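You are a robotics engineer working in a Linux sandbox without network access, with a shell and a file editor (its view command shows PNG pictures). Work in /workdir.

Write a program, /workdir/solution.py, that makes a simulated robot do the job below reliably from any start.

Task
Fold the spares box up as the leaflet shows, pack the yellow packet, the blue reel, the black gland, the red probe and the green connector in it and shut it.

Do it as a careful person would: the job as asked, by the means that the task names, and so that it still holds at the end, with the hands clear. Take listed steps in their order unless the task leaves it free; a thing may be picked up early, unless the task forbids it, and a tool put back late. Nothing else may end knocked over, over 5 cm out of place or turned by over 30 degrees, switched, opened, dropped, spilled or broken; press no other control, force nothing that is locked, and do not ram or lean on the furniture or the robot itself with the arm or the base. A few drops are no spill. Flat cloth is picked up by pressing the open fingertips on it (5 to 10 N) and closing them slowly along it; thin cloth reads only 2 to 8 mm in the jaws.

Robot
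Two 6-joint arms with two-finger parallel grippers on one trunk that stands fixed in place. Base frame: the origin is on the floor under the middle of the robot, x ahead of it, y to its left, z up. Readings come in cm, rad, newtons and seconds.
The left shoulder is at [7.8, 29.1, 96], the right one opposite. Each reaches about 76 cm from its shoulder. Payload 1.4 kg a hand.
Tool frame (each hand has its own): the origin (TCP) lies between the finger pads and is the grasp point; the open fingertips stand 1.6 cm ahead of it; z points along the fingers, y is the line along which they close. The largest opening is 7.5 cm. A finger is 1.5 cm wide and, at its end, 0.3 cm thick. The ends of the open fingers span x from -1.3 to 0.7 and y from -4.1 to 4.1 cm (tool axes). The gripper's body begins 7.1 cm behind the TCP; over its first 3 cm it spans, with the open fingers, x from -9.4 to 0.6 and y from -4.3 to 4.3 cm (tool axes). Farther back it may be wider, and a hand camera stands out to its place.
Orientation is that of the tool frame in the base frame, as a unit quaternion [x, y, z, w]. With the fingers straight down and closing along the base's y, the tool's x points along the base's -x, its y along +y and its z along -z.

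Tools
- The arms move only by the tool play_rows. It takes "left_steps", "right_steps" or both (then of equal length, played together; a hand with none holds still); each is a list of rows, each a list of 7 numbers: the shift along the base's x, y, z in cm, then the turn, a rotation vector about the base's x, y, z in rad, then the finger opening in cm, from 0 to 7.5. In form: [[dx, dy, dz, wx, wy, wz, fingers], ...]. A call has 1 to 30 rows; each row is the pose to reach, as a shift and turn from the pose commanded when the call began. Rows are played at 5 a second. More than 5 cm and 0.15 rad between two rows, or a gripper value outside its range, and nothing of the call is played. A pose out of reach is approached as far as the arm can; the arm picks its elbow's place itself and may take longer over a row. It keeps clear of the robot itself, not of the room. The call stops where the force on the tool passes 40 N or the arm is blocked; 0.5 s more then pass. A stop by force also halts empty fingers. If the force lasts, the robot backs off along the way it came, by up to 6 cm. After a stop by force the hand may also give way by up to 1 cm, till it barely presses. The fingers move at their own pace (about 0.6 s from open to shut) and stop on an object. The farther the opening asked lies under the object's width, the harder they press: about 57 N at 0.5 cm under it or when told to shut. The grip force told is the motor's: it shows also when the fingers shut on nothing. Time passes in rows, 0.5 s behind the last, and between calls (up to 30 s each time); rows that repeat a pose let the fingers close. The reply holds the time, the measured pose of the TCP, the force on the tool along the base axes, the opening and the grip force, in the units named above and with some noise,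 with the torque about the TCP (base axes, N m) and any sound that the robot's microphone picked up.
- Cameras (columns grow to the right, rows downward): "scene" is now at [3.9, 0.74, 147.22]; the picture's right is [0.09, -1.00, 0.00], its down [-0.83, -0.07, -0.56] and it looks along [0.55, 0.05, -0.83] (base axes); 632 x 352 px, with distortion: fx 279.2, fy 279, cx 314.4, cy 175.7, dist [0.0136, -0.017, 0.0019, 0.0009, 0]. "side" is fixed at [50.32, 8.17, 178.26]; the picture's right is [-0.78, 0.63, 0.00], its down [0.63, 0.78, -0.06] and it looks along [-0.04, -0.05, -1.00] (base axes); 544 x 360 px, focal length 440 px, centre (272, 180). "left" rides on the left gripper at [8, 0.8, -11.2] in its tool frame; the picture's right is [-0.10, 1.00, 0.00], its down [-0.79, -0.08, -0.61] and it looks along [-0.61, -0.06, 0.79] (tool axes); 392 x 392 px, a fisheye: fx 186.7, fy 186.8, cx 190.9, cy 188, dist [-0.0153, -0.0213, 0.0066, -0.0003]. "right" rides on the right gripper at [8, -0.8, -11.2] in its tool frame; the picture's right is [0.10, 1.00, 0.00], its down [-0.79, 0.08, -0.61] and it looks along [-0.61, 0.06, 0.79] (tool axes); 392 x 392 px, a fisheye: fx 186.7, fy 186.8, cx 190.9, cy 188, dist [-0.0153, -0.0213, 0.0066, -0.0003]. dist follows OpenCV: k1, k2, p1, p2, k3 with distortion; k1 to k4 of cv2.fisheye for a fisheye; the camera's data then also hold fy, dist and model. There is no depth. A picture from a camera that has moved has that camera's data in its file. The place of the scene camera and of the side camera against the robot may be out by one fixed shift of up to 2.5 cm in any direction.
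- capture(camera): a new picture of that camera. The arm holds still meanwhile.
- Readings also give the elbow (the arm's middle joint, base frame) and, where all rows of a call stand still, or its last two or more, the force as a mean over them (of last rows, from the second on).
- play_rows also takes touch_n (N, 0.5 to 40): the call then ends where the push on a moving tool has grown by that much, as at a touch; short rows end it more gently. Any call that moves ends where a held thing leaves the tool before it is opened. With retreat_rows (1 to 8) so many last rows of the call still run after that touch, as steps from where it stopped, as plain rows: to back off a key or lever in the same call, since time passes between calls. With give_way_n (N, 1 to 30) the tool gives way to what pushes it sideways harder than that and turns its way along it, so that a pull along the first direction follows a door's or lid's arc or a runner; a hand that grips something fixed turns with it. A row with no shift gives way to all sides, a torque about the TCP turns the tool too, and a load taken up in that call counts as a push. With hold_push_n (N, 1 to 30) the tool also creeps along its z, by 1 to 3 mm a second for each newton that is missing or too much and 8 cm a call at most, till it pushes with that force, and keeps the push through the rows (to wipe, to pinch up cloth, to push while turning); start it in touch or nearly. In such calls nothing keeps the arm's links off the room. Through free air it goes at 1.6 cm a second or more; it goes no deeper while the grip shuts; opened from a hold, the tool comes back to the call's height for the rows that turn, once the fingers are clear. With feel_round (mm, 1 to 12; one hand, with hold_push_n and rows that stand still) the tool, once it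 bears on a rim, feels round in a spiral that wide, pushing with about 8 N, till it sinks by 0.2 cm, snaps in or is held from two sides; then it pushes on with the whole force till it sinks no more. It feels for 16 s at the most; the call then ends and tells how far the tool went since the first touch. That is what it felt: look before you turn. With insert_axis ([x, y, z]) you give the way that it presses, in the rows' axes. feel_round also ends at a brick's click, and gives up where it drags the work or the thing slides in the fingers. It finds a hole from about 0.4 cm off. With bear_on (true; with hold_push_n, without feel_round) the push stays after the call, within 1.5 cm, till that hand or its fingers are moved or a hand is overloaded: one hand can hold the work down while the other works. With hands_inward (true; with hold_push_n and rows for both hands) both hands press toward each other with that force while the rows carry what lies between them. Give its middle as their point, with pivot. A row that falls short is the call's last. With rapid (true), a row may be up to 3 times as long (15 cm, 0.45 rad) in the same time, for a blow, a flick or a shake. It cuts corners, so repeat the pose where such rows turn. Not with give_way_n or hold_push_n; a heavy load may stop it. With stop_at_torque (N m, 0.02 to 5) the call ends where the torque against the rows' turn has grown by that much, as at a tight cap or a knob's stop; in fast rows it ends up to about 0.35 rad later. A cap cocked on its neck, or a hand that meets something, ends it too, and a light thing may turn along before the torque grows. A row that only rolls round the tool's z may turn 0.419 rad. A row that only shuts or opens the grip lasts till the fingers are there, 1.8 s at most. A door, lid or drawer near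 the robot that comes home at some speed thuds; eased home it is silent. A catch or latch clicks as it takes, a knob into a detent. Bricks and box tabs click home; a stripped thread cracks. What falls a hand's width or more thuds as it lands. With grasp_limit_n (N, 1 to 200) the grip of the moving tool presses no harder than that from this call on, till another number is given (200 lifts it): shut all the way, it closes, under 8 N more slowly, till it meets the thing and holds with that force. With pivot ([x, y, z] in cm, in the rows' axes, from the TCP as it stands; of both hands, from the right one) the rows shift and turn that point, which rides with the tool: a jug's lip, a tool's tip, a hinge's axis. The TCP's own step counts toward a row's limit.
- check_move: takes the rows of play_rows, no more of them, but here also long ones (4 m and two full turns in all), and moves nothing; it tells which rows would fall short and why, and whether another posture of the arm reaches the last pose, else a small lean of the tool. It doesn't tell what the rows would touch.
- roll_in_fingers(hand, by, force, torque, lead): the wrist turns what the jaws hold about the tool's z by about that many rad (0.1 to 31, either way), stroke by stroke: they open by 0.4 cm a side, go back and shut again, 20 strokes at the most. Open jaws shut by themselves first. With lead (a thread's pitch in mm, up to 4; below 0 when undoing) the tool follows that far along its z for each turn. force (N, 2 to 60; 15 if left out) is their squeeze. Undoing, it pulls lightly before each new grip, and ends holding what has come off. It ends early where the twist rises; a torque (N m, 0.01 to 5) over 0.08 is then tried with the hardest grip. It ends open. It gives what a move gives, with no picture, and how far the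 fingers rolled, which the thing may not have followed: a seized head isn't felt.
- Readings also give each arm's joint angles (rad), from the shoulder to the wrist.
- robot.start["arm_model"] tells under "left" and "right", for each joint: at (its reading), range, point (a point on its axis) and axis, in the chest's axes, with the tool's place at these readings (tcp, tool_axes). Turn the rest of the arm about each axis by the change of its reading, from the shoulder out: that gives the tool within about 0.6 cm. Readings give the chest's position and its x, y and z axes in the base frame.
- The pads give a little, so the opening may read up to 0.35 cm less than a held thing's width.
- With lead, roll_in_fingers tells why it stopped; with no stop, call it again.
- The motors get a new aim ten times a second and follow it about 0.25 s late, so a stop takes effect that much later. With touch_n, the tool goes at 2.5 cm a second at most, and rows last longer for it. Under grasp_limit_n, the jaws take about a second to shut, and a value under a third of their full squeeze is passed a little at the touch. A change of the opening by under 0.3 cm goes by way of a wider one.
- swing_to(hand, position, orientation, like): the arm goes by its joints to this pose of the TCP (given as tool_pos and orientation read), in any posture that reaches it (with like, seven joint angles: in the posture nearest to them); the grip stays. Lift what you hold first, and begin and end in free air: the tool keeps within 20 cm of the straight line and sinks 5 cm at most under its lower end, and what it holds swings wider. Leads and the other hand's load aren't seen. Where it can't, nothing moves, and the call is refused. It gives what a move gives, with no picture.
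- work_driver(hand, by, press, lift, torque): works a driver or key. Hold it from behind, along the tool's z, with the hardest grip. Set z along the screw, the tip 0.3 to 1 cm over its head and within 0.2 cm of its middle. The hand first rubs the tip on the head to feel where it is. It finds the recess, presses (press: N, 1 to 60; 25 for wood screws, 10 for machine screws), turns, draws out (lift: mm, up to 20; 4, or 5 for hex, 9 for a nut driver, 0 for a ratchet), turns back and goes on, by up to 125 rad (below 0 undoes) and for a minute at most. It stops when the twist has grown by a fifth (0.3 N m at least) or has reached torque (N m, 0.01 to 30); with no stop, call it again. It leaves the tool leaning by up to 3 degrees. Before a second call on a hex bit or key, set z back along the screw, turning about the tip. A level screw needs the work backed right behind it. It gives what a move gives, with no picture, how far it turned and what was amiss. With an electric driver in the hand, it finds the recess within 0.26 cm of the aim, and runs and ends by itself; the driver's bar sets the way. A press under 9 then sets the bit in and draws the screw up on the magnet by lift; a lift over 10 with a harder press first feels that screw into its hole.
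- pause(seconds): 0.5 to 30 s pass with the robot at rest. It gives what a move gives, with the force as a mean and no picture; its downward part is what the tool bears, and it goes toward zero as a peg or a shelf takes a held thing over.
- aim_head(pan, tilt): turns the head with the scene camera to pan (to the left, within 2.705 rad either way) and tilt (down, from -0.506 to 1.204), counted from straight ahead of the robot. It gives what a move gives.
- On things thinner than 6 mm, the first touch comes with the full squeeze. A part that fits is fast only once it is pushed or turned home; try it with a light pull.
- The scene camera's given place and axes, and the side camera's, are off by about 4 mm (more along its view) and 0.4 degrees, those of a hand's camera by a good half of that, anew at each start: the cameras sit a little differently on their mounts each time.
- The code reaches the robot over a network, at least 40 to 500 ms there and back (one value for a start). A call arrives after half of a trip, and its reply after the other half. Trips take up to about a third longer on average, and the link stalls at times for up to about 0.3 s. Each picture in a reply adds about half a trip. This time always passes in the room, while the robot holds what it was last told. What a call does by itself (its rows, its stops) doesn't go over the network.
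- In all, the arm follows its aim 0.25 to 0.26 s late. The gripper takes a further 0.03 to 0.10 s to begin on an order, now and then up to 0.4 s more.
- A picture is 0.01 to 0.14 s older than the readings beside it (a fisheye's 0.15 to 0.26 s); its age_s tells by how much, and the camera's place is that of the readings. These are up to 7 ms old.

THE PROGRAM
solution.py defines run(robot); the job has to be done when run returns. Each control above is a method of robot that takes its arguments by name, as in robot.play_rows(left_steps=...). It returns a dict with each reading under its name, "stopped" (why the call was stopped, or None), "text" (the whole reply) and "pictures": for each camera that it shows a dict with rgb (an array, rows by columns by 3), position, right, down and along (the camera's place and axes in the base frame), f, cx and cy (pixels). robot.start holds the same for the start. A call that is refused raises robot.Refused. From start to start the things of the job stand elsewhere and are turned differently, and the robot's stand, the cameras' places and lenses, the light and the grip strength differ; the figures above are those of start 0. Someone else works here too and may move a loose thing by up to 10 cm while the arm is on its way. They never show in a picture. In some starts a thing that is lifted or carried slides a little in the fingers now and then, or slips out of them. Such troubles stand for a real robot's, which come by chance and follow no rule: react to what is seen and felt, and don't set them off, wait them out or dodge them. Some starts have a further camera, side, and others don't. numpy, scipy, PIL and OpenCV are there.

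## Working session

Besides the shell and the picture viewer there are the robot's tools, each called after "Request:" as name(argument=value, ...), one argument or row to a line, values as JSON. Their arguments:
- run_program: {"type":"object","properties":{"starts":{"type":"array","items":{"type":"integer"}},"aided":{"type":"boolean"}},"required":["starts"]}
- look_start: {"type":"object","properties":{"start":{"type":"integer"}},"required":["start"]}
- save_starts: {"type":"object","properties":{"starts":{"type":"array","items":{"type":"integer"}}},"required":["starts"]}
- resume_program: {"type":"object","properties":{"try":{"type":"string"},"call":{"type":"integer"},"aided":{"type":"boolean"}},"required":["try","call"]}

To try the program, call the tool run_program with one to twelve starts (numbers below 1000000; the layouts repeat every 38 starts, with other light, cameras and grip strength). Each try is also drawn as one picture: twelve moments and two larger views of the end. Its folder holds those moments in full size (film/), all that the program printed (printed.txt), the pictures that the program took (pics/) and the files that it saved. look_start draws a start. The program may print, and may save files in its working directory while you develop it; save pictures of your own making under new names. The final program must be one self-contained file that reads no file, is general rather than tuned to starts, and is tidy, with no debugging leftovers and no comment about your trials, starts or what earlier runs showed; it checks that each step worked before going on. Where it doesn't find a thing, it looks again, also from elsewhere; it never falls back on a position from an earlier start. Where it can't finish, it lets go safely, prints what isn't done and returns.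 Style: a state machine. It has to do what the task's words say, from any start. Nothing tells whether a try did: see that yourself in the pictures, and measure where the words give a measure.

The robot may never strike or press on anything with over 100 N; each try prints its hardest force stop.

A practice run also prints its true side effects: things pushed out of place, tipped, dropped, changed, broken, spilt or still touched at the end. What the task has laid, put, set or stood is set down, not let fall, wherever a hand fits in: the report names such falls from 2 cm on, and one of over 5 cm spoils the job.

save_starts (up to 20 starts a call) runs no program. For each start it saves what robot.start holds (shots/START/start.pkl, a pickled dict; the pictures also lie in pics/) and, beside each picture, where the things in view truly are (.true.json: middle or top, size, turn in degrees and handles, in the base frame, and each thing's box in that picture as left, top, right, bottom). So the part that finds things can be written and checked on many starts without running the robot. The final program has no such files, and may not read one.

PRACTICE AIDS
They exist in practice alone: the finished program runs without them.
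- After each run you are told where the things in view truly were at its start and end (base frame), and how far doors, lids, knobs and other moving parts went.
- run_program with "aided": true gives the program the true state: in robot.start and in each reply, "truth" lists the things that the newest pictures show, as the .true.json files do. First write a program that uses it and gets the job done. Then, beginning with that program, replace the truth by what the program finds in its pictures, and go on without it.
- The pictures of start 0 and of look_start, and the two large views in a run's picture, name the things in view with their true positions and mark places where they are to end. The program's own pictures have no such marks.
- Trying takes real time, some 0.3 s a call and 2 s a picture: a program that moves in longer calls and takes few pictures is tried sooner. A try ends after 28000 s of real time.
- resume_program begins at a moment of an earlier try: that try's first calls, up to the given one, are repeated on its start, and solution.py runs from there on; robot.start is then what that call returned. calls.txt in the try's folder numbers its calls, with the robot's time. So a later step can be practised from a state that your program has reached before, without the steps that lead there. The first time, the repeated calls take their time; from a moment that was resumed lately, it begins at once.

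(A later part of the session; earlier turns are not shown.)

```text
truly, at the start (base frame, cm): spares box middle [50.0, -20.2, 72.1], turned -28.0 degrees; yellow packet middle [63.5, 19.6, 73.0], turned -40.0 degrees; spares box inside top [50.1, -20.1, 72.3], turned -28.0 degrees; blue reel middle [41.7, 5.9, 72.9], turned 10.0 degrees; black gland middle [40.6, 19.8, 73.1], turned 13.0 degrees; red probe middle [43.4, -52.9, 73.0], turned -30.0 degrees; green connector middle [33.3, -40.9, 73.0], turned -69.0 degrees; spares box left front ear middle [35.1, -23.4, 72.1], turned to -0.0 degrees (shut 90.0, open 0.0); spares box left side middle [39.6, -14.8, 72.1], turned to 0.0 degrees (shut 90.0, open 0.0); spares box inner wall middle [42.8, -33.9, 72.1], turned to -0.0 degrees (shut 90.0, open 0.0); spares box wall top middle [44.1, -31.4, 72.1], turned to -0.0 degrees (shut 90.0, open 0.0); spares box front wall middle [45.5, -28.8, 72.1], turned to -0.0 degrees (shut 90.0, open 0.0); spares box left back ear middle [44.1, -6.2, 72.1], turned to 0.0 degrees (shut 90.0, open 0.0); spares box right front ear middle [55.8, -34.3, 72.1], turned to -0.0 degrees (shut 90.0, open 0.0); spares box back wall middle [54.5, -11.6, 72.1], turned to -0.0 degrees (shut 90.0, open 0.0); spares box right side middle [60.4, -25.6, 72.1], turned to 0.0 degrees (shut 90.0, open 0.0)
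truly, at the end (base frame, cm): spares box middle [39.4, -7.0, 72.1], turned -1.0 degrees; yellow packet middle [51.1, -46.5, 73.0], turned 159.0 degrees; spares box inside top [39.4, -6.8, 72.3], turned -1.0 degrees; blue reel middle [42.2, -43.5, 72.9], turned -10.0 degrees; black gland middle [54.1, 25.3, 73.1], turned 85.0 degrees; red probe middle [43.4, -52.9, 73.0], turned -30.0 degrees; green connector middle [33.3, -40.9, 73.0], turned -69.0 degrees; spares box lid flap middle [39.9, 20.3, 73.3], turned to 34.0 degrees (shut 90.0, open 0.0); spares box wall top middle [39.3, -13.8, 77.3], turned to 80.6 degrees (shut 90.0, open 0.0); spares box left front ear middle [33.0, -13.7, 74.7], turned to 89.6 degrees (shut 90.0, open 0.0); surge arrester socket middle [42.0, -68.5, 74.3], turned -83.0 degrees; spares box front wall middle [39.3, -14.1, 74.7], turned to 89.5 degrees (shut 90.0, open 0.0); spares box inner wall middle [39.3, -13.4, 74.8], turned to 98.5 degrees (shut 90.0, open 0.0); spares box left lid wing middle [29.4, 12.5, 73.2], turned to 32.3 degrees (shut 90.0, open 0.0)
truly, parts that move: spares box left front ear turns from 90 (shut) to 0 (open) degrees: -0 at the start, -29 to 172 on the way, 89.6 at the end; spares box left side turns from 90 (shut) to 0 (open) degrees: 0 at the start, -0.1 to 148.7 on the way, 89.6 at the end; spares box inner wall turns from 90 (shut) to 0 (open) degrees: -0 at the start, -0 to 112.2 on the way, 98.5 at the end; spares box wall top turns from 90 (shut) to 0 (open) degrees: -0 at the start, -0.2 to 97.4 on the way, 80.6 at the end; spares box front wall turns from 90 (shut) to 0 (open) degrees: -0 at the start, -0.2 to 90.5 on the way, 89.5 at the end; spares box left back ear turns from 90 (shut) to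 0 (open) degrees: 0 at the start, -29.4 to 172 on the way, 94.5 at the end; spares box right front ear turns from 90 (shut) to 0 (open) degrees: -0 at the start, -26.8 to 171.5 on the way, 89.6 at the end; spares box back wall turns from 90 (shut) to 0 (open) degrees: -0 at the start, -0.6 to 1.1 on the way, 0 at the end

start 34: the program ran to its end; ended at 1556 s after 739 calls; force stops 1, the hardest at 40 N; side effects: none; picture: runs/063_start34/film.png
truly, at the start (base frame, cm): spares box middle [39.2, 4.3, 72.1], turned 157.0 degrees; yellow packet middle [27.7, 38.1, 73.0], turned -69.0 degrees; spares box inside top [39.1, 4.2, 72.3], turned 157.0 degrees; blue reel middle [43.3, 30.8, 72.9], turned 96.0 degrees; black gland middle [21.2, 25.6, 73.1], turned 100.0 degrees; red probe middle [54.9, -21.6, 73.0], turned 104.0 degrees; green connector middle [40.7, -34.6, 73.0], turned 44.0 degrees; spares box inner wall middle [45.2, 18.6, 72.1], turned to -0.0 degrees (shut 90.0, open 0.0); spares box wall top middle [44.1, 15.9, 72.1], turned to -0.0 degrees (shut 90.0, open 0.0); spares box right front ear middle [32.2, 17.8, 72.1], turned to -0.0 degrees (shut 90.0, open 0.0); surge arrester socket middle [27.0, -53.5, 74.3], turned -83.0 degrees; spares box front wall middle [42.9, 13.3, 72.1], turned to -0.0 degrees (shut 90.0, open 0.0); black fuse holder middle [40.0, -55.5, 75.1], turned -94.0 degrees; spares box right side middle [28.4, 8.8, 72.1], turned to 0.0 degrees (shut 90.0, open 0.0); black plug-in fuse middle [25.0, -61.0, 73.1], turned -86.0 degrees; spares box left front ear middle [53.7, 8.8, 72.1], turned to -0.0 degrees (shut 90.0, open 0.0)
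truly, at the end (base frame, cm): spares box middle [40.2, 1.0, 72.1], turned -179.0 degrees; yellow packet middle [43.5, 3.8, 73.3], turned -179.0 degrees; spares box inside top [40.2, 0.8, 72.3], turned -179.0 degrees; blue reel middle [43.4, -2.2, 73.2], turned 8.0 degrees; black gland middle [36.5, -2.2, 73.4], turned 91.0 degrees; red probe middle [36.4, 4.2, 73.3], turned 92.0 degrees; green connector middle [36.2, 1.1, 73.3], turned 0.0 degrees; spares box wall top middle [40.2, 7.9, 77.3], turned to 85.1 degrees (shut 90.0, open 0.0); spares box right front ear middle [33.9, 7.8, 74.7], turned to 89.6 degrees (shut 90.0, open 0.0); spares box front wall middle [40.1, 8.2, 74.7], turned to 89.5 degrees (shut 90.0, open 0.0); spares box inner wall middle [40.2, 7.5, 74.8], turned to 94.1 degrees (shut 90.0, open 0.0); spares box lid flap middle [40.2, 7.0, 75.1], turned to 87.3 degrees (shut 90.0, open 0.0); spares box left front ear middle [46.4, 7.9, 74.7], turned to 89.6 degrees (shut 90.0, open 0.0); spares box lid middle [40.2, 0.3, 77.2], turned to 92.4 degrees (shut 90.0, open 0.0); spares box right lid wing middle [32.0, 0.5, 75.4], turned to 102.5 degrees (shut 90.0, open 0.0); spares box right side middle [31.1, 0.9, 74.7], turned to 89.7 degrees (shut 90.0, open 0.0)
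truly, parts that move: spares box inner wall turns from 90 (shut) to 0 (open) degrees: -0 at the start, -1.3 to 113.4 on the way, 94.1 at the end; spares box wall top turns from 90 (shut) to 0 (open) degrees: -0 at the start, -0.2 to 97.5 on the way, 85.1 at the end; spares box right front ear turns from 90 (shut) to 0 (open) degrees: -0 at the start, -34.8 to 172 on the way, 89.6 at the end; spares box front wall turns from 90 (shut) to 0 (open) degrees: -0 at the start, -0.2 to 90.5 on the way, 89.5 at the end; spares box right side turns from 90 (shut) to 0 (open) degrees: 0 at the start, 0 to 150.3 on the way, 89.7 at the end; spares box left front ear turns from 90 (shut) to 0 (open) degrees: -0 at the start, -11.5 to 171.9 on the way, 89.6 at the end; spares box lid flap turns from 90 (shut) to 0 (open) degrees: 0 at the start, 0 to 124.1 on the way, 87.3 at the end; spares box left lid wing turns from 90 (shut) to 0 (open) degrees: 0 at the start, 0 to 172 on the way, 102.7 at the end

start 13: the program ran to its end; ended at 1563 s after 655 calls; force stops 0; side effects: none; picture: runs/063_start13/film.png
truly, at the start (base frame, cm): spares box middle [41.4, 0.0, 72.1], turned -167.0 degrees; yellow packet middle [22.2, 8.5, 73.0], turned -101.0 degrees; spares box inside top [41.4, -0.1, 72.3], turned -167.0 degrees; blue reel middle [42.9, 26.3, 72.9], turned -151.0 degrees; black gland middle [33.5, 24.3, 73.1], turned -109.0 degrees; red probe middle [29.4, -32.9, 73.0], turned 79.0 degrees; green connector middle [37.6, -33.8, 73.0], turned -150.0 degrees; spares box inner wall middle [37.9, 15.1, 72.1], turned to -0.0 degrees (shut 90.0, open 0.0); spares box wall top middle [38.5, 12.3, 72.1], turned to -0.0 degrees (shut 90.0,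 open 0.0); spares box front wall middle [39.2, 9.5, 72.1], turned to -0.0 degrees (shut 90.0, open 0.0); spares box right back ear middle [32.2, -12.0, 72.1], turned to 0.0 degrees (shut 90.0, open 0.0); spares box right front ear middle [27.8, 6.9, 72.1], turned to -0.0 degrees (shut 90.0, open 0.0); spares box right side middle [30.0, -2.6, 72.1], turned to 0.0 degrees (shut 90.0, open 0.0); spares box right lid wing middle [35.4, -21.1, 72.1], turned to 0.0 degrees (shut 90.0, open 0.0); spares box left front ear middle [50.6, 12.2, 72.1], turned to -0.0 degrees (shut 90.0, open 0.0); spares box back wall middle [43.6, -9.4, 72.1], turned to -0.0 degrees (shut 90.0, open 0.0)
truly, at the end (base frame, cm): spares box middle [38.8, 1.9, 72.1], turned -180.0 degrees; yellow packet middle [42.4, 4.6, 73.3], turned 180.0 degrees; spares box inside top [38.8, 1.7, 72.3], turned -180.0 degrees; blue reel middle [41.6, -1.3, 73.2], turned 121.0 degrees; red probe middle [34.7, 5.0, 73.3], turned 89.0 degrees; green connector middle [34.7, 1.8, 73.3], turned 180.0 degrees; spares box wall top middle [38.8, 8.7, 77.3], turned to 87.4 degrees (shut 90.0, open 0.0); spares box right front ear middle [32.6, 8.7, 74.7], turned to 89.6 degrees (shut 90.0, open 0.0); spares box front wall middle [38.8, 9.0, 74.7], turned to 89.4 degrees (shut 90.0, open 0.0); spares box inner wall middle [38.8, 8.3, 74.8], turned to 91.8 degrees (shut 90.0, open 0.0); spares box lid flap middle [38.8, 7.9, 75.0], turned to 87.0 degrees (shut 90.0, open 0.0); spares box left front ear middle [45.1, 8.7, 74.7], turned to 89.6 degrees (shut 90.0, open 0.0); spares box lid middle [38.8, 1.2, 77.2], turned to 92.7 degrees (shut 90.0, open 0.0); spares box right lid wing middle [30.5, 1.4, 75.3], turned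 to 102.2 degrees (shut 90.0, open 0.0); spares box right side middle [29.7, 1.8, 74.7], turned to 89.7 degrees (shut 90.0, open 0.0); spares box right back ear middle [32.5, -4.9, 74.7], turned to 91.9 degrees (shut 90.0, open 0.0)
truly, parts that move: spares box inner wall turns from 90 (shut) to 0 (open) degrees: -0 at the start, -0.7 to 114.2 on the way, 91.8 at the end; spares box wall top turns from 90 (shut) to 0 (open) degrees: -0 at the start, -0.1 to 96.7 on the way, 87.4 at the end; spares box front wall turns from 90 (shut) to 0 (open) degrees: -0 at the start, -0.2 to 90.5 on the way, 89.4 at the end; spares box right back ear turns from 90 (shut) to 0 (open) degrees: 0 at the start, -32.6 to 172 on the way, 91.9 at the end; spares box right front ear turns from 90 (shut) to 0 (open) degrees: -0 at the start, -32.2 to 172 on the way, 89.6 at the end; spares box right side turns from 90 (shut) to 0 (open) degrees: 0 at the start, -0.1 to 149.5 on the way, 89.7 at the end; spares box right lid wing turns from 90 (shut) to 0 (open) degrees: 0 at the start, 0 to 171.7 on the way, 102.2 at the end; spares box left front ear turns from 90 (shut) to 0 (open) degrees: -0 at the start, -24.1 to 171.6 on the way, 89.6 at the end

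start 3: the program ran to its end; ended at 1615 s after 694 calls; force stops 0; side effects: none; picture: runs/063_start3/film.png
truly, at the start (base frame, cm): spares box middle [47.5, -8.0, 72.1], turned 172.0 degrees; yellow packet middle [48.1, 21.7, 73.0], turned 170.0 degrees; spares box inside top [47.5, -8.1, 72.3], turned 172.0 degrees; blue reel middle [67.6, 25.9, 72.9], turned 129.0 degrees; black gland middle [38.8, 31.0, 73.1], turned 31.0 degrees; red probe middle [49.3, -44.8, 73.0], turned 78.0 degrees; green connector middle [64.2, -25.7, 73.0], turned 59.0 degrees; surge arrester socket middle [42.0, -63.5, 74.3], turned -83.0 degrees; black plug-in fuse middle [40.0, -71.0, 73.1], turned -86.0 degrees; spares box lid flap middle [43.6, -35.4, 72.1], turned to 0.0 degrees (shut 90.0, open 0.0); red plug-in fuse middle [40.0, -77.0, 73.1], turned -98.0 degrees; black fuse holder middle [55.0, -65.5, 75.1], turned -94.0 degrees; red fuse holder middle [55.0, -71.5, 75.1], turned -85.0 degrees; spares box right lid wing middle [34.3, -25.5, 72.1], turned to 0.0 degrees (shut 90.0, open 0.0); spares box lid middle [44.8, -26.7, 72.1], turned to 0.0 degrees (shut 90.0, open 0.0); spares box left lid wing middle [55.3, -28.5, 72.1], turned to 0.0 degrees (shut 90.0, open 0.0)
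truly, at the end (base frame, cm): spares box middle [40.4, 0.1, 72.1], turned -178.0 degrees; yellow packet middle [44.3, 2.9, 73.3], turned -177.0 degrees; spares box inside top [40.4, 0.0, 72.3], turned -178.0 degrees; blue reel middle [43.4, -3.5, 73.2], turned 49.0 degrees; black gland middle [37.1, -3.3, 73.4], turned 96.0 degrees; red probe middle [35.8, 3.0, 73.3], turned 91.0 degrees; green connector middle [36.6, -0.1, 73.3], turned 3.0 degrees; spares box wall top middle [40.1, 7.0, 77.3], turned to 86.3 degrees (shut 90.0, open 0.0); spares box lid flap middle [40.1, 6.1, 76.1], turned to 90.5 degrees (shut 90.0, open 0.0); spares box right front ear middle [33.8, 6.7, 74.7], turned to 89.6 degrees (shut 90.0, open 0.0); spares box front wall middle [40.1, 7.3, 74.7], turned to 89.4 degrees (shut 90.0, open 0.0); spares box inner wall middle [40.1, 6.6, 74.8], turned to 92.8 degrees (shut 90.0, open 0.0); spares box left front ear middle [46.3, 7.2, 74.7], turned to 89.6 degrees (shut 90.0, open 0.0); spares box lid middle [40.4, -0.6, 77.7], turned to 88.5 degrees (shut 90.0, open 0.0); spares box right lid wing middle [32.0, -0.5, 75.8], turned to 98.6 degrees (shut 90.0, open 0.0); spares box right side middle [31.2, -0.3, 74.7], turned to 89.2 degrees (shut 90.0, open 0.0)
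truly, parts that move: spares box lid flap turns from 90 (shut) to 0 (open) degrees: 0 at the start, 0 to 124 on the way, 90.5 at the end; spares box right lid wing turns from 90 (shut) to 0 (open) degrees: 0 at the start, 0 to 172 on the way, 98.6 at the end; spares box lid turns from 90 (shut) to 0 (open) degrees: 0 at the start, -0.2 to 89.5 on the way, 88.5 at the end; spares box left lid wing turns from 90 (shut) to 0 (open) degrees: 0 at the start, 0 to 172 on the way, 102.8 at the end; spares box right back ear turns from 90 (shut) to 0 (open) degrees: 0 at the start, -33.7 to 172 on the way, 92.2 at the end; spares box inner wall turns from 90 (shut) to 0 (open) degrees: -0 at the start, -1.5 to 113.1 on the way, 92.8 at the end; spares box wall top turns from 90 (shut) to 0 (open) degrees: -0 at the start, -0.1 to 97.2 on the way, 86.3 at the end; spares box front wall turns from 90 (shut) to 0 (open) degrees: -0 at the start, -0.2 to 90.5 on the way, 89.4 at the end

start 9: the program ran to its end; ended at 1621 s after 689 calls; force stops 2, the hardest at 41 N; side effects: none; picture: runs/063_start9/film.png
truly, at the start (base frame, cm): spares box middle [49.0, 10.4, 72.1], turned -175.0 degrees; yellow packet middle [58.5, 35.2, 73.0], turned 157.0 degrees; spares box inside top [49.0, 10.2, 72.3], turned -175.0 degrees; blue reel middle [48.7, 37.1, 72.9], turned -30.0 degrees; black gland middle [39.0, 34.2, 73.1], turned 119.0 degrees; red probe middle [31.3, 2.1, 73.0], turned -2.0 degrees; green connector middle [46.6, -25.9, 73.0], turned 1.0 degrees; spares box right back ear middle [38.2, -0.3, 72.1], turned to 0.0 degrees (shut 90.0, open 0.0); spares box right side middle [37.3, 9.3, 72.1], turned to 0.0 degrees (shut 90.0,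 open 0.0); spares box right lid wing middle [40.1, -9.7, 72.1], turned to 0.0 degrees (shut 90.0, open 0.0); spares box right front ear middle [36.5, 19.1, 72.1], turned to -0.0 degrees (shut 90.0, open 0.0); spares box back wall middle [49.9, 0.7, 72.1], turned to -0.0 degrees (shut 90.0, open 0.0); spares box lid middle [50.7, -8.5, 72.1], turned to -0.0 degrees (shut 90.0, open 0.0); spares box front wall middle [48.1, 20.1, 72.1], turned to -0.0 degrees (shut 90.0, open 0.0); spares box lid flap middle [51.5, -17.2, 72.1], turned to 0.0 degrees (shut 90.0, open 0.0); spares box wall top middle [47.9, 23.0, 72.1], turned to -0.0 degrees (shut 90.0, open 0.0)
truly, at the end (base frame, cm): spares box middle [44.4, 23.3, 72.1], turned -174.0 degrees; yellow packet middle [48.3, 28.1, 73.3], turned -175.0 degrees; spares box inside top [44.5, 23.2, 72.3], turned -174.0 degrees; blue reel middle [48.0, 23.7, 73.2], turned -112.0 degrees; black gland middle [41.7, 17.7, 73.6], turned 100.0 degrees; red probe middle [32.6, 40.7, 73.0], turned 114.0 degrees; green connector middle [53.3, -32.5, 73.0], turned -4.0 degrees; surge arrester socket middle [37.0, -48.5, 74.3], turned -83.0 degrees; spares box right front ear middle [37.5, 29.4, 74.8], turned to 89.6 degrees (shut 90.0, open 0.0); spares box wall top middle [43.7, 30.1, 77.3], turned to 85.5 degrees (shut 90.0, open 0.0); black plug-in fuse middle [35.0, -56.0, 73.1], turned -86.0 degrees; spares box front wall middle [43.6, 30.5, 74.7], turned to 89.4 degrees (shut 90.0, open 0.0); spares box inner wall middle [43.7, 29.8, 74.8], turned to 93.7 degrees (shut 90.0, open 0.0); spares box right side middle [35.3, 22.3, 74.7], turned to 89.0 degrees (shut 90.0, open 0.0); red plug-in fuse middle [35.0, -62.0, 73.1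], turned -98.0 degrees; black fuse holder middle [50.0, -50.5, 75.1], turned -94.0 degrees
truly, parts that move: spares box right back ear turns from 90 (shut) to 0 (open) degrees: 0 at the start, -34.5 to 172 on the way, 90.5 at the end; spares box right side turns from 90 (shut) to 0 (open) degrees: 0 at the start, 0 to 150 on the way, 89 at the end; spares box right lid wing turns from 90 (shut) to 0 (open) degrees: 0 at the start, 0 to 172 on the way, 102.4 at the end; spares box right front ear turns from 90 (shut) to 0 (open) degrees: -0 at the start, -34.1 to 172 on the way, 89.6 at the end; spares box back wall turns from 90 (shut) to 0 (open) degrees: -0 at the start, -0.1 to 90.6 on the way, 36.4 at the end; spares box lid turns from 90 (shut) to 0 (open) degrees: -0 at the start, -2.3 to 12.5 on the way, -2.3 at the end; spares box front wall turns from 90 (shut) to 0 (open) degrees: -0 at the start, -0.2 to 90.5 on the way, 89.4 at the end; spares box lid flap turns from 90 (shut) to 0 (open) degrees: 0 at the start, 0 to 118 on the way, 64.7 at the end

start 15: the program ran to its end; ended at 1499 s after 707 calls; force stops 1, the hardest at 40 N; side effects: none; picture: runs/063_start15/film.png
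truly, at the start (base frame, cm): spares box middle [46.5, -10.3, 72.1], turned -29.0 degrees; yellow packet middle [43.2, 19.6, 73.0], turned -161.0 degrees; spares box inside top [46.6, -10.1, 72.3], turned -29.0 degrees; blue reel middle [34.8, 20.6, 72.9], turned -84.0 degrees; black gland middle [47.7, 27.8, 73.1], turned -148.0 degrees; red probe middle [44.7, -52.2, 73.0], turned -106.0 degrees; green connector middle [51.1, -33.5, 73.0], turned 73.0 degrees; spares box left front ear middle [31.6, -13.1, 72.1], turned to -0.0 degrees (shut 90.0, open 0.0); spares box left back ear middle [41.0, 3.9, 72.1], turned to 0.0 degrees (shut 90.0, open 0.0); spares box left side middle [36.3, -4.6, 72.1], turned to 0.0 degrees (shut 90.0, open 0.0); spares box inner wall middle [39.0, -23.8, 72.1], turned to -0.0 degrees (shut 90.0, open 0.0); spares box wall top middle [40.4, -21.3, 72.1], turned to -0.0 degrees (shut 90.0, open 0.0); spares box front wall middle [41.8, -18.8, 72.1], turned to -0.0 degrees (shut 90.0, open 0.0); spares box left lid wing middle [46.6, 11.7, 72.1], turned to 0.0 degrees (shut 90.0, open 0.0); spares box back wall middle [51.2, -1.8, 72.1], turned to -0.0 degrees (shut 90.0, open 0.0); spares box right front ear middle [52.0, -24.5, 72.1], turned to -0.0 degrees (shut 90.0, open 0.0)
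truly, at the end (base frame, cm): spares box middle [40.3, -2.8, 72.1], turned -2.0 degrees; yellow packet middle [43.8, -5.6, 73.3], turned 178.0 degrees; spares box inside top [40.3, -2.6, 72.3], turned -2.0 degrees; blue reel middle [43.5, 0.2, 73.2], turned -179.0 degrees; black gland middle [37.4, 0.8, 73.4], turned 85.0 degrees; red probe middle [36.8, -5.7, 73.3], turned -90.0 degrees; green connector middle [36.5, -2.5, 73.3], turned -2.0 degrees; spares box wall top middle [40.0, -9.6, 77.3], turned to 83.7 degrees (shut 90.0, open 0.0); spares box left front ear middle [33.8, -9.4, 74.7], turned to 89.6 degrees (shut 90.0, open 0.0); spares box front wall middle [40.0, -9.9, 74.7], turned to 89.5 degrees (shut 90.0, open 0.0); spares box inner wall middle [40.1, -9.2, 74.8], turned to 95.4 degrees (shut 90.0, open 0.0); spares box lid flap middle [40.1, -8.8, 75.1], turned to 87.5 degrees (shut 90.0, open 0.0); spares box right front ear middle [46.3, -9.8, 74.7], turned to 89.6 degrees (shut 90.0, open 0.0); spares box lid middle [40.3, -2.1, 77.2], turned to 92.2 degrees (shut 90.0, open 0.0); spares box left lid wing middle [32.0, -2.1, 75.4], turned to 102.5 degrees (shut 90.0, open 0.0); spares box left side middle [31.1, -2.4, 74.7], turned to 89.7 degrees (shut 90.0, open 0.0)
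truly, parts that move: spares box left front ear turns from 90 (shut) to 0 (open) degrees: -0 at the start, -32.1 to 171.4 on the way, 89.6 at the end; spares box left back ear turns from 90 (shut) to 0 (open) degrees: 0 at the start, -32.6 to 171 on the way, 92.4 at the end; spares box left side turns from 90 (shut) to 0 (open) degrees: 0 at the start, 0 to 149.5 on the way, 89.7 at the end; spares box inner wall turns from 90 (shut) to 0 (open) degrees: -0 at the start, -0 to 110.5 on the way, 95.4 at the end; spares box wall top turns from 90 (shut) to 0 (open) degrees: -0 at the start, -0.1 to 97.6 on the way, 83.7 at the end; spares box front wall turns from 90 (shut) to 0 (open) degrees: -0 at the start, -1.1 to 90.5 on the way, 89.5 at the end; spares box left lid wing turns from 90 (shut) to 0 (open) degrees: 0 at the start, 0 to 172 on the way, 102.5 at the end; spares box back wall turns from 90 (shut) to 0 (open) degrees: -0 at the start, -0.4 to 90.6 on the way, 87.8 at the end

start 18: the program ran to its end; ended at 1572 s after 777 calls; force stops 1, the hardest at 40 N; side effects: none; picture: runs/063_start18/film.png
truly, at the start (base frame, cm): spares box middle [42.1, 3.6, 72.1], turned 147.0 degrees; yellow packet middle [22.3, 13.9, 73.0], turned -88.0 degrees; spares box inside top [42.0, 3.5, 72.3], turned 147.0 degrees; blue reel middle [26.4, 22.2, 72.9], turned -131.0 degrees; black gland middle [53.2, 27.9, 73.1], turned 130.0 degrees; red probe middle [30.4, -46.3, 73.0], turned -101.0 degrees; green connector middle [61.9, -23.5, 73.0], turned -169.0 degrees; spares box right side middle [32.3, 10.1, 72.1], turned to 0.0 degrees (shut 90.0, open 0.0); surge arrester socket middle [32.0, -63.5, 74.3], turned -83.0 degrees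; spares box right front ear middle [37.7, 18.2, 72.1], turned to -0.0 degrees (shut 90.0, open 0.0); spares box right back ear middle [27.0, 2.0, 72.1], turned to 0.0 degrees (shut 90.0, open 0.0); black fuse holder middle [45.0, -65.5, 75.1], turned -94.0 degrees; spares box front wall middle [47.5, 11.8, 72.1], turned to -0.0 degrees (shut 90.0, open 0.0); spares box back wall middle [36.8, -4.5, 72.1], turned to -0.0 degrees (shut 90.0, open 0.0); spares box wall top middle [49.1, 14.2, 72.1], turned to -0.0 degrees (shut 90.0, open 0.0); black plug-in fuse middle [30.0, -71.0, 73.1], turned -86.0 degrees
truly, at the end (base frame, cm): spares box middle [40.7, 2.4, 72.1], turned -179.0 degrees; yellow packet middle [44.8, 4.6, 73.3], turned 1.0 degrees; spares box inside top [40.7, 2.2, 72.3], turned -179.0 degrees; blue reel middle [43.8, -1.0, 73.2], turned 13.0 degrees; red probe middle [37.6, 5.5, 73.3], turned -87.0 degrees; green connector middle [36.7, 2.5, 73.3], turned -180.0 degrees; spares box wall top middle [40.5, 13.4, 75.8], turned to 52.2 degrees (shut 90.0, open 0.0); spares box inner wall middle [40.5, 11.0, 77.0], turned to 66.2 degrees (shut 90.0, open 0.0); spares box lid flap middle [40.6, 8.6, 76.3], turned to 83.2 degrees (shut 90.0, open 0.0); spares box right front ear middle [34.3, 9.3, 74.8], turned to 85.1 degrees (shut 90.0, open 0.0); spares box front wall middle [40.5, 11.5, 73.8], turned to 40.6 degrees (shut 90.0, open 0.0); spares box left front ear middle [46.8, 9.6, 74.8], turned to 85.1 degrees (shut 90.0, open 0.0); spares box lid middle [40.7, 1.6, 77.8], turned to 88.0 degrees (shut 90.0, open 0.0); spares box right lid wing middle [32.4, 1.9, 75.9], turned to 102.5 degrees (shut 90.0, open 0.0); spares box right side middle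 [31.5, 2.2, 74.7], turned to 88.9 degrees (shut 90.0, open 0.0); spares box right back ear middle [34.5, -4.6, 74.8], turned to 89.4 degrees (shut 90.0, open 0.0)
truly, parts that move: spares box right side turns from 90 (shut) to 0 (open) degrees: 0 at the start, 0 to 149.7 on the way, 88.9 at the end; spares box right front ear turns from 90 (shut) to 0 (open) degrees: -0 at the start, -32.8 to 167.2 on the way, 85.1 at the end; spares box right back ear turns from 90 (shut) to 0 (open) degrees: 0 at the start, -33.2 to 172 on the way, 89.4 at the end; spares box front wall turns from 90 (shut) to 0 (open) degrees: -0 at the start, -0.2 to 90.5 on the way, 40.6 at the end; spares box back wall turns from 90 (shut) to 0 (open) degrees: -0 at the start, -0.4 to 90.6 on the way, 87.2 at the end; spares box wall top turns from 90 (shut) to 0 (open) degrees: -0 at the start, -0.2 to 97.3 on the way, 52.2 at the end; spares box lid flap turns from 90 (shut) to 0 (open) degrees: 0 at the start, 0 to 130.4 on the way, 83.2 at the end; spares box left lid wing turns from 90 (shut) to 0 (open) degrees: 0 at the start, 0 to 172 on the way, 102.7 at the end

start 7: the program ran to its end; ended at 1882 s after 793 calls; force stops 1, the hardest at 40 N; side effects: none; picture: runs/063_start7/film.png
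truly, at the start (base frame, cm): spares box middle [38.3, -11.1, 72.1], turned -170.0 degrees; yellow packet middle [68.2, 8.4, 73.0], turned -80.0 degrees; spares box inside top [38.4, -11.3, 72.3], turned -170.0 degrees; blue reel middle [54.6, 14.9, 72.9], turned -136.0 degrees; black gland middle [35.8, 20.6, 73.1], turned 72.0 degrees; red probe middle [28.6, -44.2, 73.0], turned 71.0 degrees; green connector middle [22.9, -24.7, 73.0], turned -74.0 degrees; spares box right back ear middle [28.5, -22.7, 72.1], turned to 0.0 degrees (shut 90.0, open 0.0); spares box right lid wing middle [31.2, -31.9, 72.1], turned to 0.0 degrees (shut 90.0, open 0.0); spares box back wall middle [40.0, -20.7, 72.1], turned to -0.0 degrees (shut 90.0, open 0.0); spares box right side middle [26.8, -13.1, 72.1], turned to 0.0 degrees (shut 90.0, open 0.0); spares box lid middle [41.6, -29.8, 72.1], turned to -0.0 degrees (shut 90.0, open 0.0); spares box lid flap middle [43.1, -38.4, 72.1], turned to 0.0 degrees (shut 90.0, open 0.0); spares box left back ear middle [51.5, -18.6, 72.1], turned to 0.0 degrees (shut 90.0, open 0.0); spares box right front ear middle [25.1, -3.5, 72.1], turned to -0.0 degrees (shut 90.0, open 0.0); spares box left lid wing middle [52.1, -28.2, 72.1], turned to 0.0 degrees (shut 90.0, open 0.0)
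truly, at the end (base frame, cm): spares box middle [40.0, 0.0, 72.1], turned 179.0 degrees; yellow packet middle [44.1, 2.4, 73.3], turned -1.0 degrees; spares box inside top [40.0, -0.2, 72.3], turned 179.0 degrees; blue reel middle [43.1, -3.4, 73.2], turned 40.0 degrees; black gland middle [36.2, -3.5, 73.4], turned 90.0 degrees; red probe middle [35.9, 3.3, 73.3], turned 90.0 degrees; green connector middle [36.2, 0.1, 73.3], turned 0.0 degrees; spares box wall top middle [40.1, 6.8, 77.2], turned to 93.4 degrees (shut 90.0, open 0.0); spares box right front ear middle [33.9, 6.9, 74.7], turned to 89.6 degrees (shut 90.0, open 0.0); spares box front wall middle [40.1, 7.2, 74.7], turned to 89.5 degrees (shut 90.0, open 0.0); spares box inner wall middle [40.1, 6.5, 74.7], turned to 85.8 degrees (shut 90.0, open 0.0); spares box lid flap middle [40.1, 6.0, 75.0], turned to 86.7 degrees (shut 90.0, open 0.0); spares box left front ear middle [46.4, 6.8, 74.7], turned to 89.6 degrees (shut 90.0, open 0.0); spares box lid middle [40.0, -0.7, 77.2], turned to 93.0 degrees (shut 90.0, open 0.0); spares box right lid wing middle [31.8, -0.3, 75.3], turned to 102.6 degrees (shut 90.0, open 0.0); spares box right side middle [30.9, 0.1, 74.7], turned to 89.7 degrees (shut 90.0, open 0.0)
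truly, parts that move: spares box right back ear turns from 90 (shut) to 0 (open) degrees: 0 at the start, -37.9 to 172 on the way, 91.3 at the end; spares box right lid wing turns from 90 (shut) to 0 (open) degrees: 0 at the start, 0 to 172 on the way, 102.6 at the end; spares box back wall turns from 90 (shut) to 0 (open) degrees: -0 at the start, -0.2 to 90.6 on the way, 87.8 at the end; spares box right side turns from 90 (shut) to 0 (open) degrees: 0 at the start, 0 to 151 on the way, 89.7 at the end; spares box lid turns from 90 (shut) to 0 (open) degrees: -0 at the start, -0.3 to 94 on the way, 93 at the end; spares box lid flap turns from 90 (shut) to 0 (open) degrees: 0 at the start, 0 to 126.9 on the way, 86.7 at the end; spares box left back ear turns from 90 (shut) to 0 (open) degrees: 0 at the start, -23.4 to 171.8 on the way, 91.8 at the end; spares box right front ear turns from 90 (shut) to 0 (open) degrees: -0 at the start, -37.5 to 172 on the way, 89.6 at the end

start 5: the program ran to its end; ended at 2107 s after 1010 calls; force stops 1, the hardest at 40 N; side effects: none; picture: runs/063_start5/film.png
truly, at the start (base frame, cm): spares box middle [50.6, 13.8, 72.1], turned -163.0 degrees; yellow packet middle [39.4, 38.5, 73.0], turned 49.0 degrees; spares box inside top [50.6, 13.7, 72.3], turned -163.0 degrees; blue reel middle [62.8, 36.3, 72.9], turned 166.0 degrees; black gland middle [49.1, 39.6, 73.1], turned 152.0 degrees; red probe middle [69.8, -17.1, 73.0], turned -120.0 degrees; green connector middle [63.1, -26.0, 73.0], turned 92.0 degrees; surge arrester socket middle [42.0, -48.5, 74.3], turned -83.0 degrees; black plug-in fuse middle [40.0, -56.0, 73.1], turned -86.0 degrees; black fuse holder middle [55.0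, -50.5, 75.1], turned -94.0 degrees; spares box right front ear middle [36.5, 19.7, 72.1], turned to -0.0 degrees (shut 90.0, open 0.0); red plug-in fuse middle [40.0, -62.0, 73.1], turned -98.0 degrees; red fuse holder middle [55.0, -56.5, 75.1], turned -85.0 degrees; spares box inner wall middle [46.1, 28.6, 72.1], turned to -0.0 degrees (shut 90.0, open 0.0); spares box wall top middle [46.9, 25.9, 72.1], turned to -0.0 degrees (shut 90.0, open 0.0); spares box front wall middle [47.7, 23.1, 72.1], turned to -0.0 degrees (shut 90.0, open 0.0)
truly, at the end (base frame, cm): spares box middle [42.7, -8.1, 72.1], turned -180.0 degrees; spares box inside top [42.7, -8.2, 72.3], turned -180.0 degrees; blue reel middle [45.1, -12.0, 73.2], turned 90.0 degrees; black gland middle [38.9, -12.0, 73.4], turned 80.0 degrees; red probe middle [38.9, -4.9, 73.3], turned -90.0 degrees; green connector middle [38.9, -8.2, 73.3], turned 1.0 degrees; surge arrester socket middle [42.0, -48.5, 74.3], turned -83.0 degrees; spares box wall top middle [42.7, -1.2, 77.3], turned to 84.3 degrees (shut 90.0, open 0.0); spares box right front ear middle [36.5, -1.2, 74.7], turned to 89.6 degrees (shut 90.0, open 0.0); spares box front wall middle [42.7, -0.9, 74.7], turned to 89.5 degrees (shut 90.0, open 0.0); spares box inner wall middle [42.7, -1.6, 74.8], turned to 94.9 degrees (shut 90.0, open 0.0); spares box lid flap middle [42.7, -2.0, 75.1], turned to 87.5 degrees (shut 90.0, open 0.0); black plug-in fuse middle [40.0, -56.0, 73.1], turned -86.0 degrees; spares box left front ear middle [49.0, -1.2, 74.7], turned to 89.6 degrees (shut 90.0, open 0.0); spares box right back ear middle [36.4, -14.8, 74.7], turned to 91.3 degrees (shut 90.0, open 0.0); black fuse holder middle [55.0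, -50.5, 75.1], turned -94.0 degrees
truly, parts that move: spares box right front ear turns from 90 (shut) to 0 (open) degrees: -0 at the start, -28.4 to 172 on the way, 89.6 at the end; spares box inner wall turns from 90 (shut) to 0 (open) degrees: -0 at the start, -1.4 to 111.9 on the way, 94.9 at the end; spares box wall top turns from 90 (shut) to 0 (open) degrees: -0 at the start, -0.1 to 90 on the way, 84.3 at the end; spares box front wall turns from 90 (shut) to 0 (open) degrees: -0 at the start, -0.2 to 90.5 on the way, 89.5 at the end; spares box lid flap turns from 90 (shut) to 0 (open) degrees: 0 at the start, 0 to 130.4 on the way, 87.5 at the end; spares box left lid wing turns from 90 (shut) to 0 (open) degrees: 0 at the start, 0 to 172 on the way, 102.5 at the end; spares box lid turns from 90 (shut) to 0 (open) degrees: -0 at the start, -1.7 to 92.3 on the way, 92.2 at the end; spares box right lid wing turns from 90 (shut) to 0 (open) degrees: 0 at the start, 0 to 172 on the way, 102.3 at the end
```

```bash
cd /workdir; for s in 12 19 22 36 34 13 3 9 15 18 7 5; do echo "== $s: $(grep FINAL runs/063_start$s/printed.txt | cut -c1-60)"; awk '/^[a-z_]+ /{op=$0} /STOP/&&!/held thing/{print "   ",op,"|",$2,substr($0,length($0)-88)}' runs/063_start$s/printed.txt | cut -c1-150; done; sed -n '/^roll_front/,$p' runs/063_start12/printed.txt | grep -v '^$\|^   <\|held thing' | sed 's/gap/g/; s/ LS=.*RFE=[0-9?]*//; s/ \[[^]]*\] \[[^]]*\]$//' | cut -c1-120 | head -32
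```

```text
== 12: FINAL FRONT locking the front wall failed FW=53 WT=42 IW=64 
    fold_ear left right front ear | 326 hand): the arm was blocked (hand on something outside);  [0.3, 0.1, 2.0] [0.2, -0.2, 0.6]
    fold_ear left right front ear | 348 ): the force on the tool passed its limit at 40 N (th [-1.2, -0.9, 2.6] [-0.1, -0.1, 1.1]
    fold_ear left right front ear | 374 nd): the force on the tool passed its limit at 41 N (th [0.4, -0.8, 0.9] [0.2, -0.5, 0.7]
    fold_ear left right front ear | 400 ): the force on the tool passed its limit at 41 N (th [-1.2, -0.3, 2.4] [-0.1, -0.7, 0.6]
    fold_ear left right front ear | 439 and): the force on the tool passed its limit at 40 N ( [-0.8, 0.2, 0.6] [-2.6, -2.2, 1.0]
== 19: FINAL SHUT None FW=90 WT=82 IW=97 BW=88 LID=92 FL=88 LS=89? 
== 22: FINAL SHUT None FW=89 WT=91 IW=89 BW=88 LID=92 FL=87 LS=89? 
== 36: FINAL WINGS folding the right wing failed FW=90 WT=81 IW=98 
    drag  | 191 nd): the arm was blocked (hand on something outside);  [0.1, -1.0, -0.2] [1.5, -0.5, 0.0]
    pinch_up left right wing 3.6 1 | 536 hand): the arm was blocked (hand on something outside);  [0.0, 0.5, 1.8] [2.0, -0.4, 1.0]
== 34: FINAL SHUT None FW=90 WT=85 IW=94 BW=87? LID=92 FL=87 LS=89?
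    pinch_up left left side 0.9 1 | 183 and): the force on the tool passed its limit at 40 N (th [-4.6, 2.8, 1.3] [0.2, 0.4, 0.6]
== 13: FINAL SHUT None FW=89 WT=87 IW=92 BW=87? LID=93 FL=87 LS=89?
== 3: FINAL SHUT None FW=89 WT=86 IW=93 BW=87? LID=88 FL=90 LS=89?
    pinch_up right left wing 0 0 | 362 and): the arm was blocked (hand on something outside); [-0.1, 0.3, -0.2] [0.6, 0.2, -0.1]
== 9: FINAL PACK the box no longer stands as it should FW=89 WT=86
    fold_ear left right front ear | 300 nd): the force on the tool passed its limit at 40 N (th [-0.8, 0.8, 2.1] [1.2, 0.6, -0.3]
    pinch_up right left wing 0 0 | 371 and): the arm was blocked (hand on something outside); [-0.7, 0.2, 0.0] [0.6, -0.5, -1.1]
    pinch_up right left wing 3.7 1 | 395 nd): the arm was blocked (hand on something outside); [-0.7, 0.4, -0.1] [0.2, -0.5, -0.5]
    pick left black gland (0, 18) | 646 and): the force on the tool passed its limit at 41 N (th [0.6, -0.8, 1.2] [0.3, 0.5, 0.3]
== 15: FINAL SHUT None FW=90 WT=84 IW=95 BW=87? LID=92 FL=88 LS=90 
    fold_ear right right front ear | 355 d): the force on the tool passed its limit at 40 N (t [-1.6, -0.2, 0.5] [-0.8, -0.4, 0.5]
== 18: FINAL SHUT None FW=41 WT=52 IW=66 BW=87? LID=88 FL=83 LS=90?
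    pinch_up right left wing 8.3 1 | 452 d): the force on the tool passed its limit at 40 N (t [-0.1, -0.7, 0.0] [-0.6, 0.2, -0.3]
== 7: FINAL SHUT None FW=90 WT=93 IW=86 BW=87? LID=93 FL=87 LS=90?
    fold_ear left right front ear | 387  hand): the force on the tool passed its limit at 40 N ( [0.0, 0.5, -0.1] [1.6, 0.1, 0.1]
== 5: FINAL SHUT None FW=90 WT=84 IW=95 BW=88? LID=92? FL=88 LS=89
    pinch_up left left side 0 3 | 234 d): the force on the tool passed its limit at 40 N (th [2.4, -1.2, 1.8] [0.1, -0.1, -0.7]
    push_over right right wing 165 16 9.5 | 679 nd): the arm was blocked (hand on something outside);  [-1.1, 1.3, 0.1] [-0.5, 0.7, -1.2]
    drag  | 725 nd): the arm was blocked (hand on something outside);  [0.4, -0.1, 0.2] [-0.1, 0.3, -0.9]
    drag  | 742 and): the arm was blocked (hand on something outside);  [-0.2, 0.1, 0.2] [-0.7, 0.0, 0.4]
roll_front
     rolled [ 4.  -5.5  3.8] FW=81 WT=56 IW=62 @41.4,-0.2,183 t0 g 4.17 f9
   STOP 326 row 15 (left hand): the arm was blocked (hand on something outside); 
recover
  look 732s FW=52/51 WT=48/45 IW=48/52 @42.0,1.3,182 share 0.58
roll_front
     rolled [ 4.4 -4.9  5.5] FW=91 WT=45 IW=52 @41.6,0.4,181 t0 g 4.05 f0
   STOP 348 row 5 (left hand): the force on the tool passed its limit at 40 N (th
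recover
  look 781s FW=52/52 WT=46/45 IW=52/52 @42.1,1.2,182 share 0.58
roll_front
     rolled [ 4.4 -5.   5.5] FW=91 WT=45 IW=52 @41.7,0.3,181 t0 g 4.04 f0
   STOP 374 row 8 (left hand): the force on the tool passed its limit at 41 N (th
recover
  look 837s FW=52/52 WT=43/45 IW=56/52 @42.3,1.1,181 
roll_front
     rolled [ 4.4 -5.   5.5] FW=91 WT=45 IW=52 @41.8,0.3,181 t0 g 4.01 f0
   STOP 400 row 8 (left hand): the force on the tool passed its limit at 41 N (th
recover
  look 897s FW=52/53 WT=40/45 IW=56/52 @42.5,0.8,181 share 0.60
roll_front
     rolled [ 4.9 -5.5  2.3] FW=84 WT=50 IW=87 @42.0,0.0,181 t0 g 4.05 f1
     down 0 8 [ 5.5 -6.9  0.6] FW=89 WT=69 IW=96 @42.0,0.0,181 t0 g 4.05 f0
lock_front
     squeezed [ 5.2 -6.6  0.9] FW=90 WT=69 IW=112 @42.1,0.0,180 t0 g 0.85 f51
   STOP 439 row 25 (right hand): the force on the tool passed its limit at 40 N (
recover
  look 978s FW=54/53 WT=50/42 IW=56/64 @44.5,-0.8,177 
Stopped because locking the front wall failed. Not done: rolling over the front wall, folding in the wings and the flap,
Not packed: yellow packet, blue reel, black gland, red probe, green connector.
FINAL FRONT locking the front wall failed FW=53 WT=42 IW=64 RBE=95 @44.0,-1.7,177 t0
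END sim 994 real 670 cpu 68 
```

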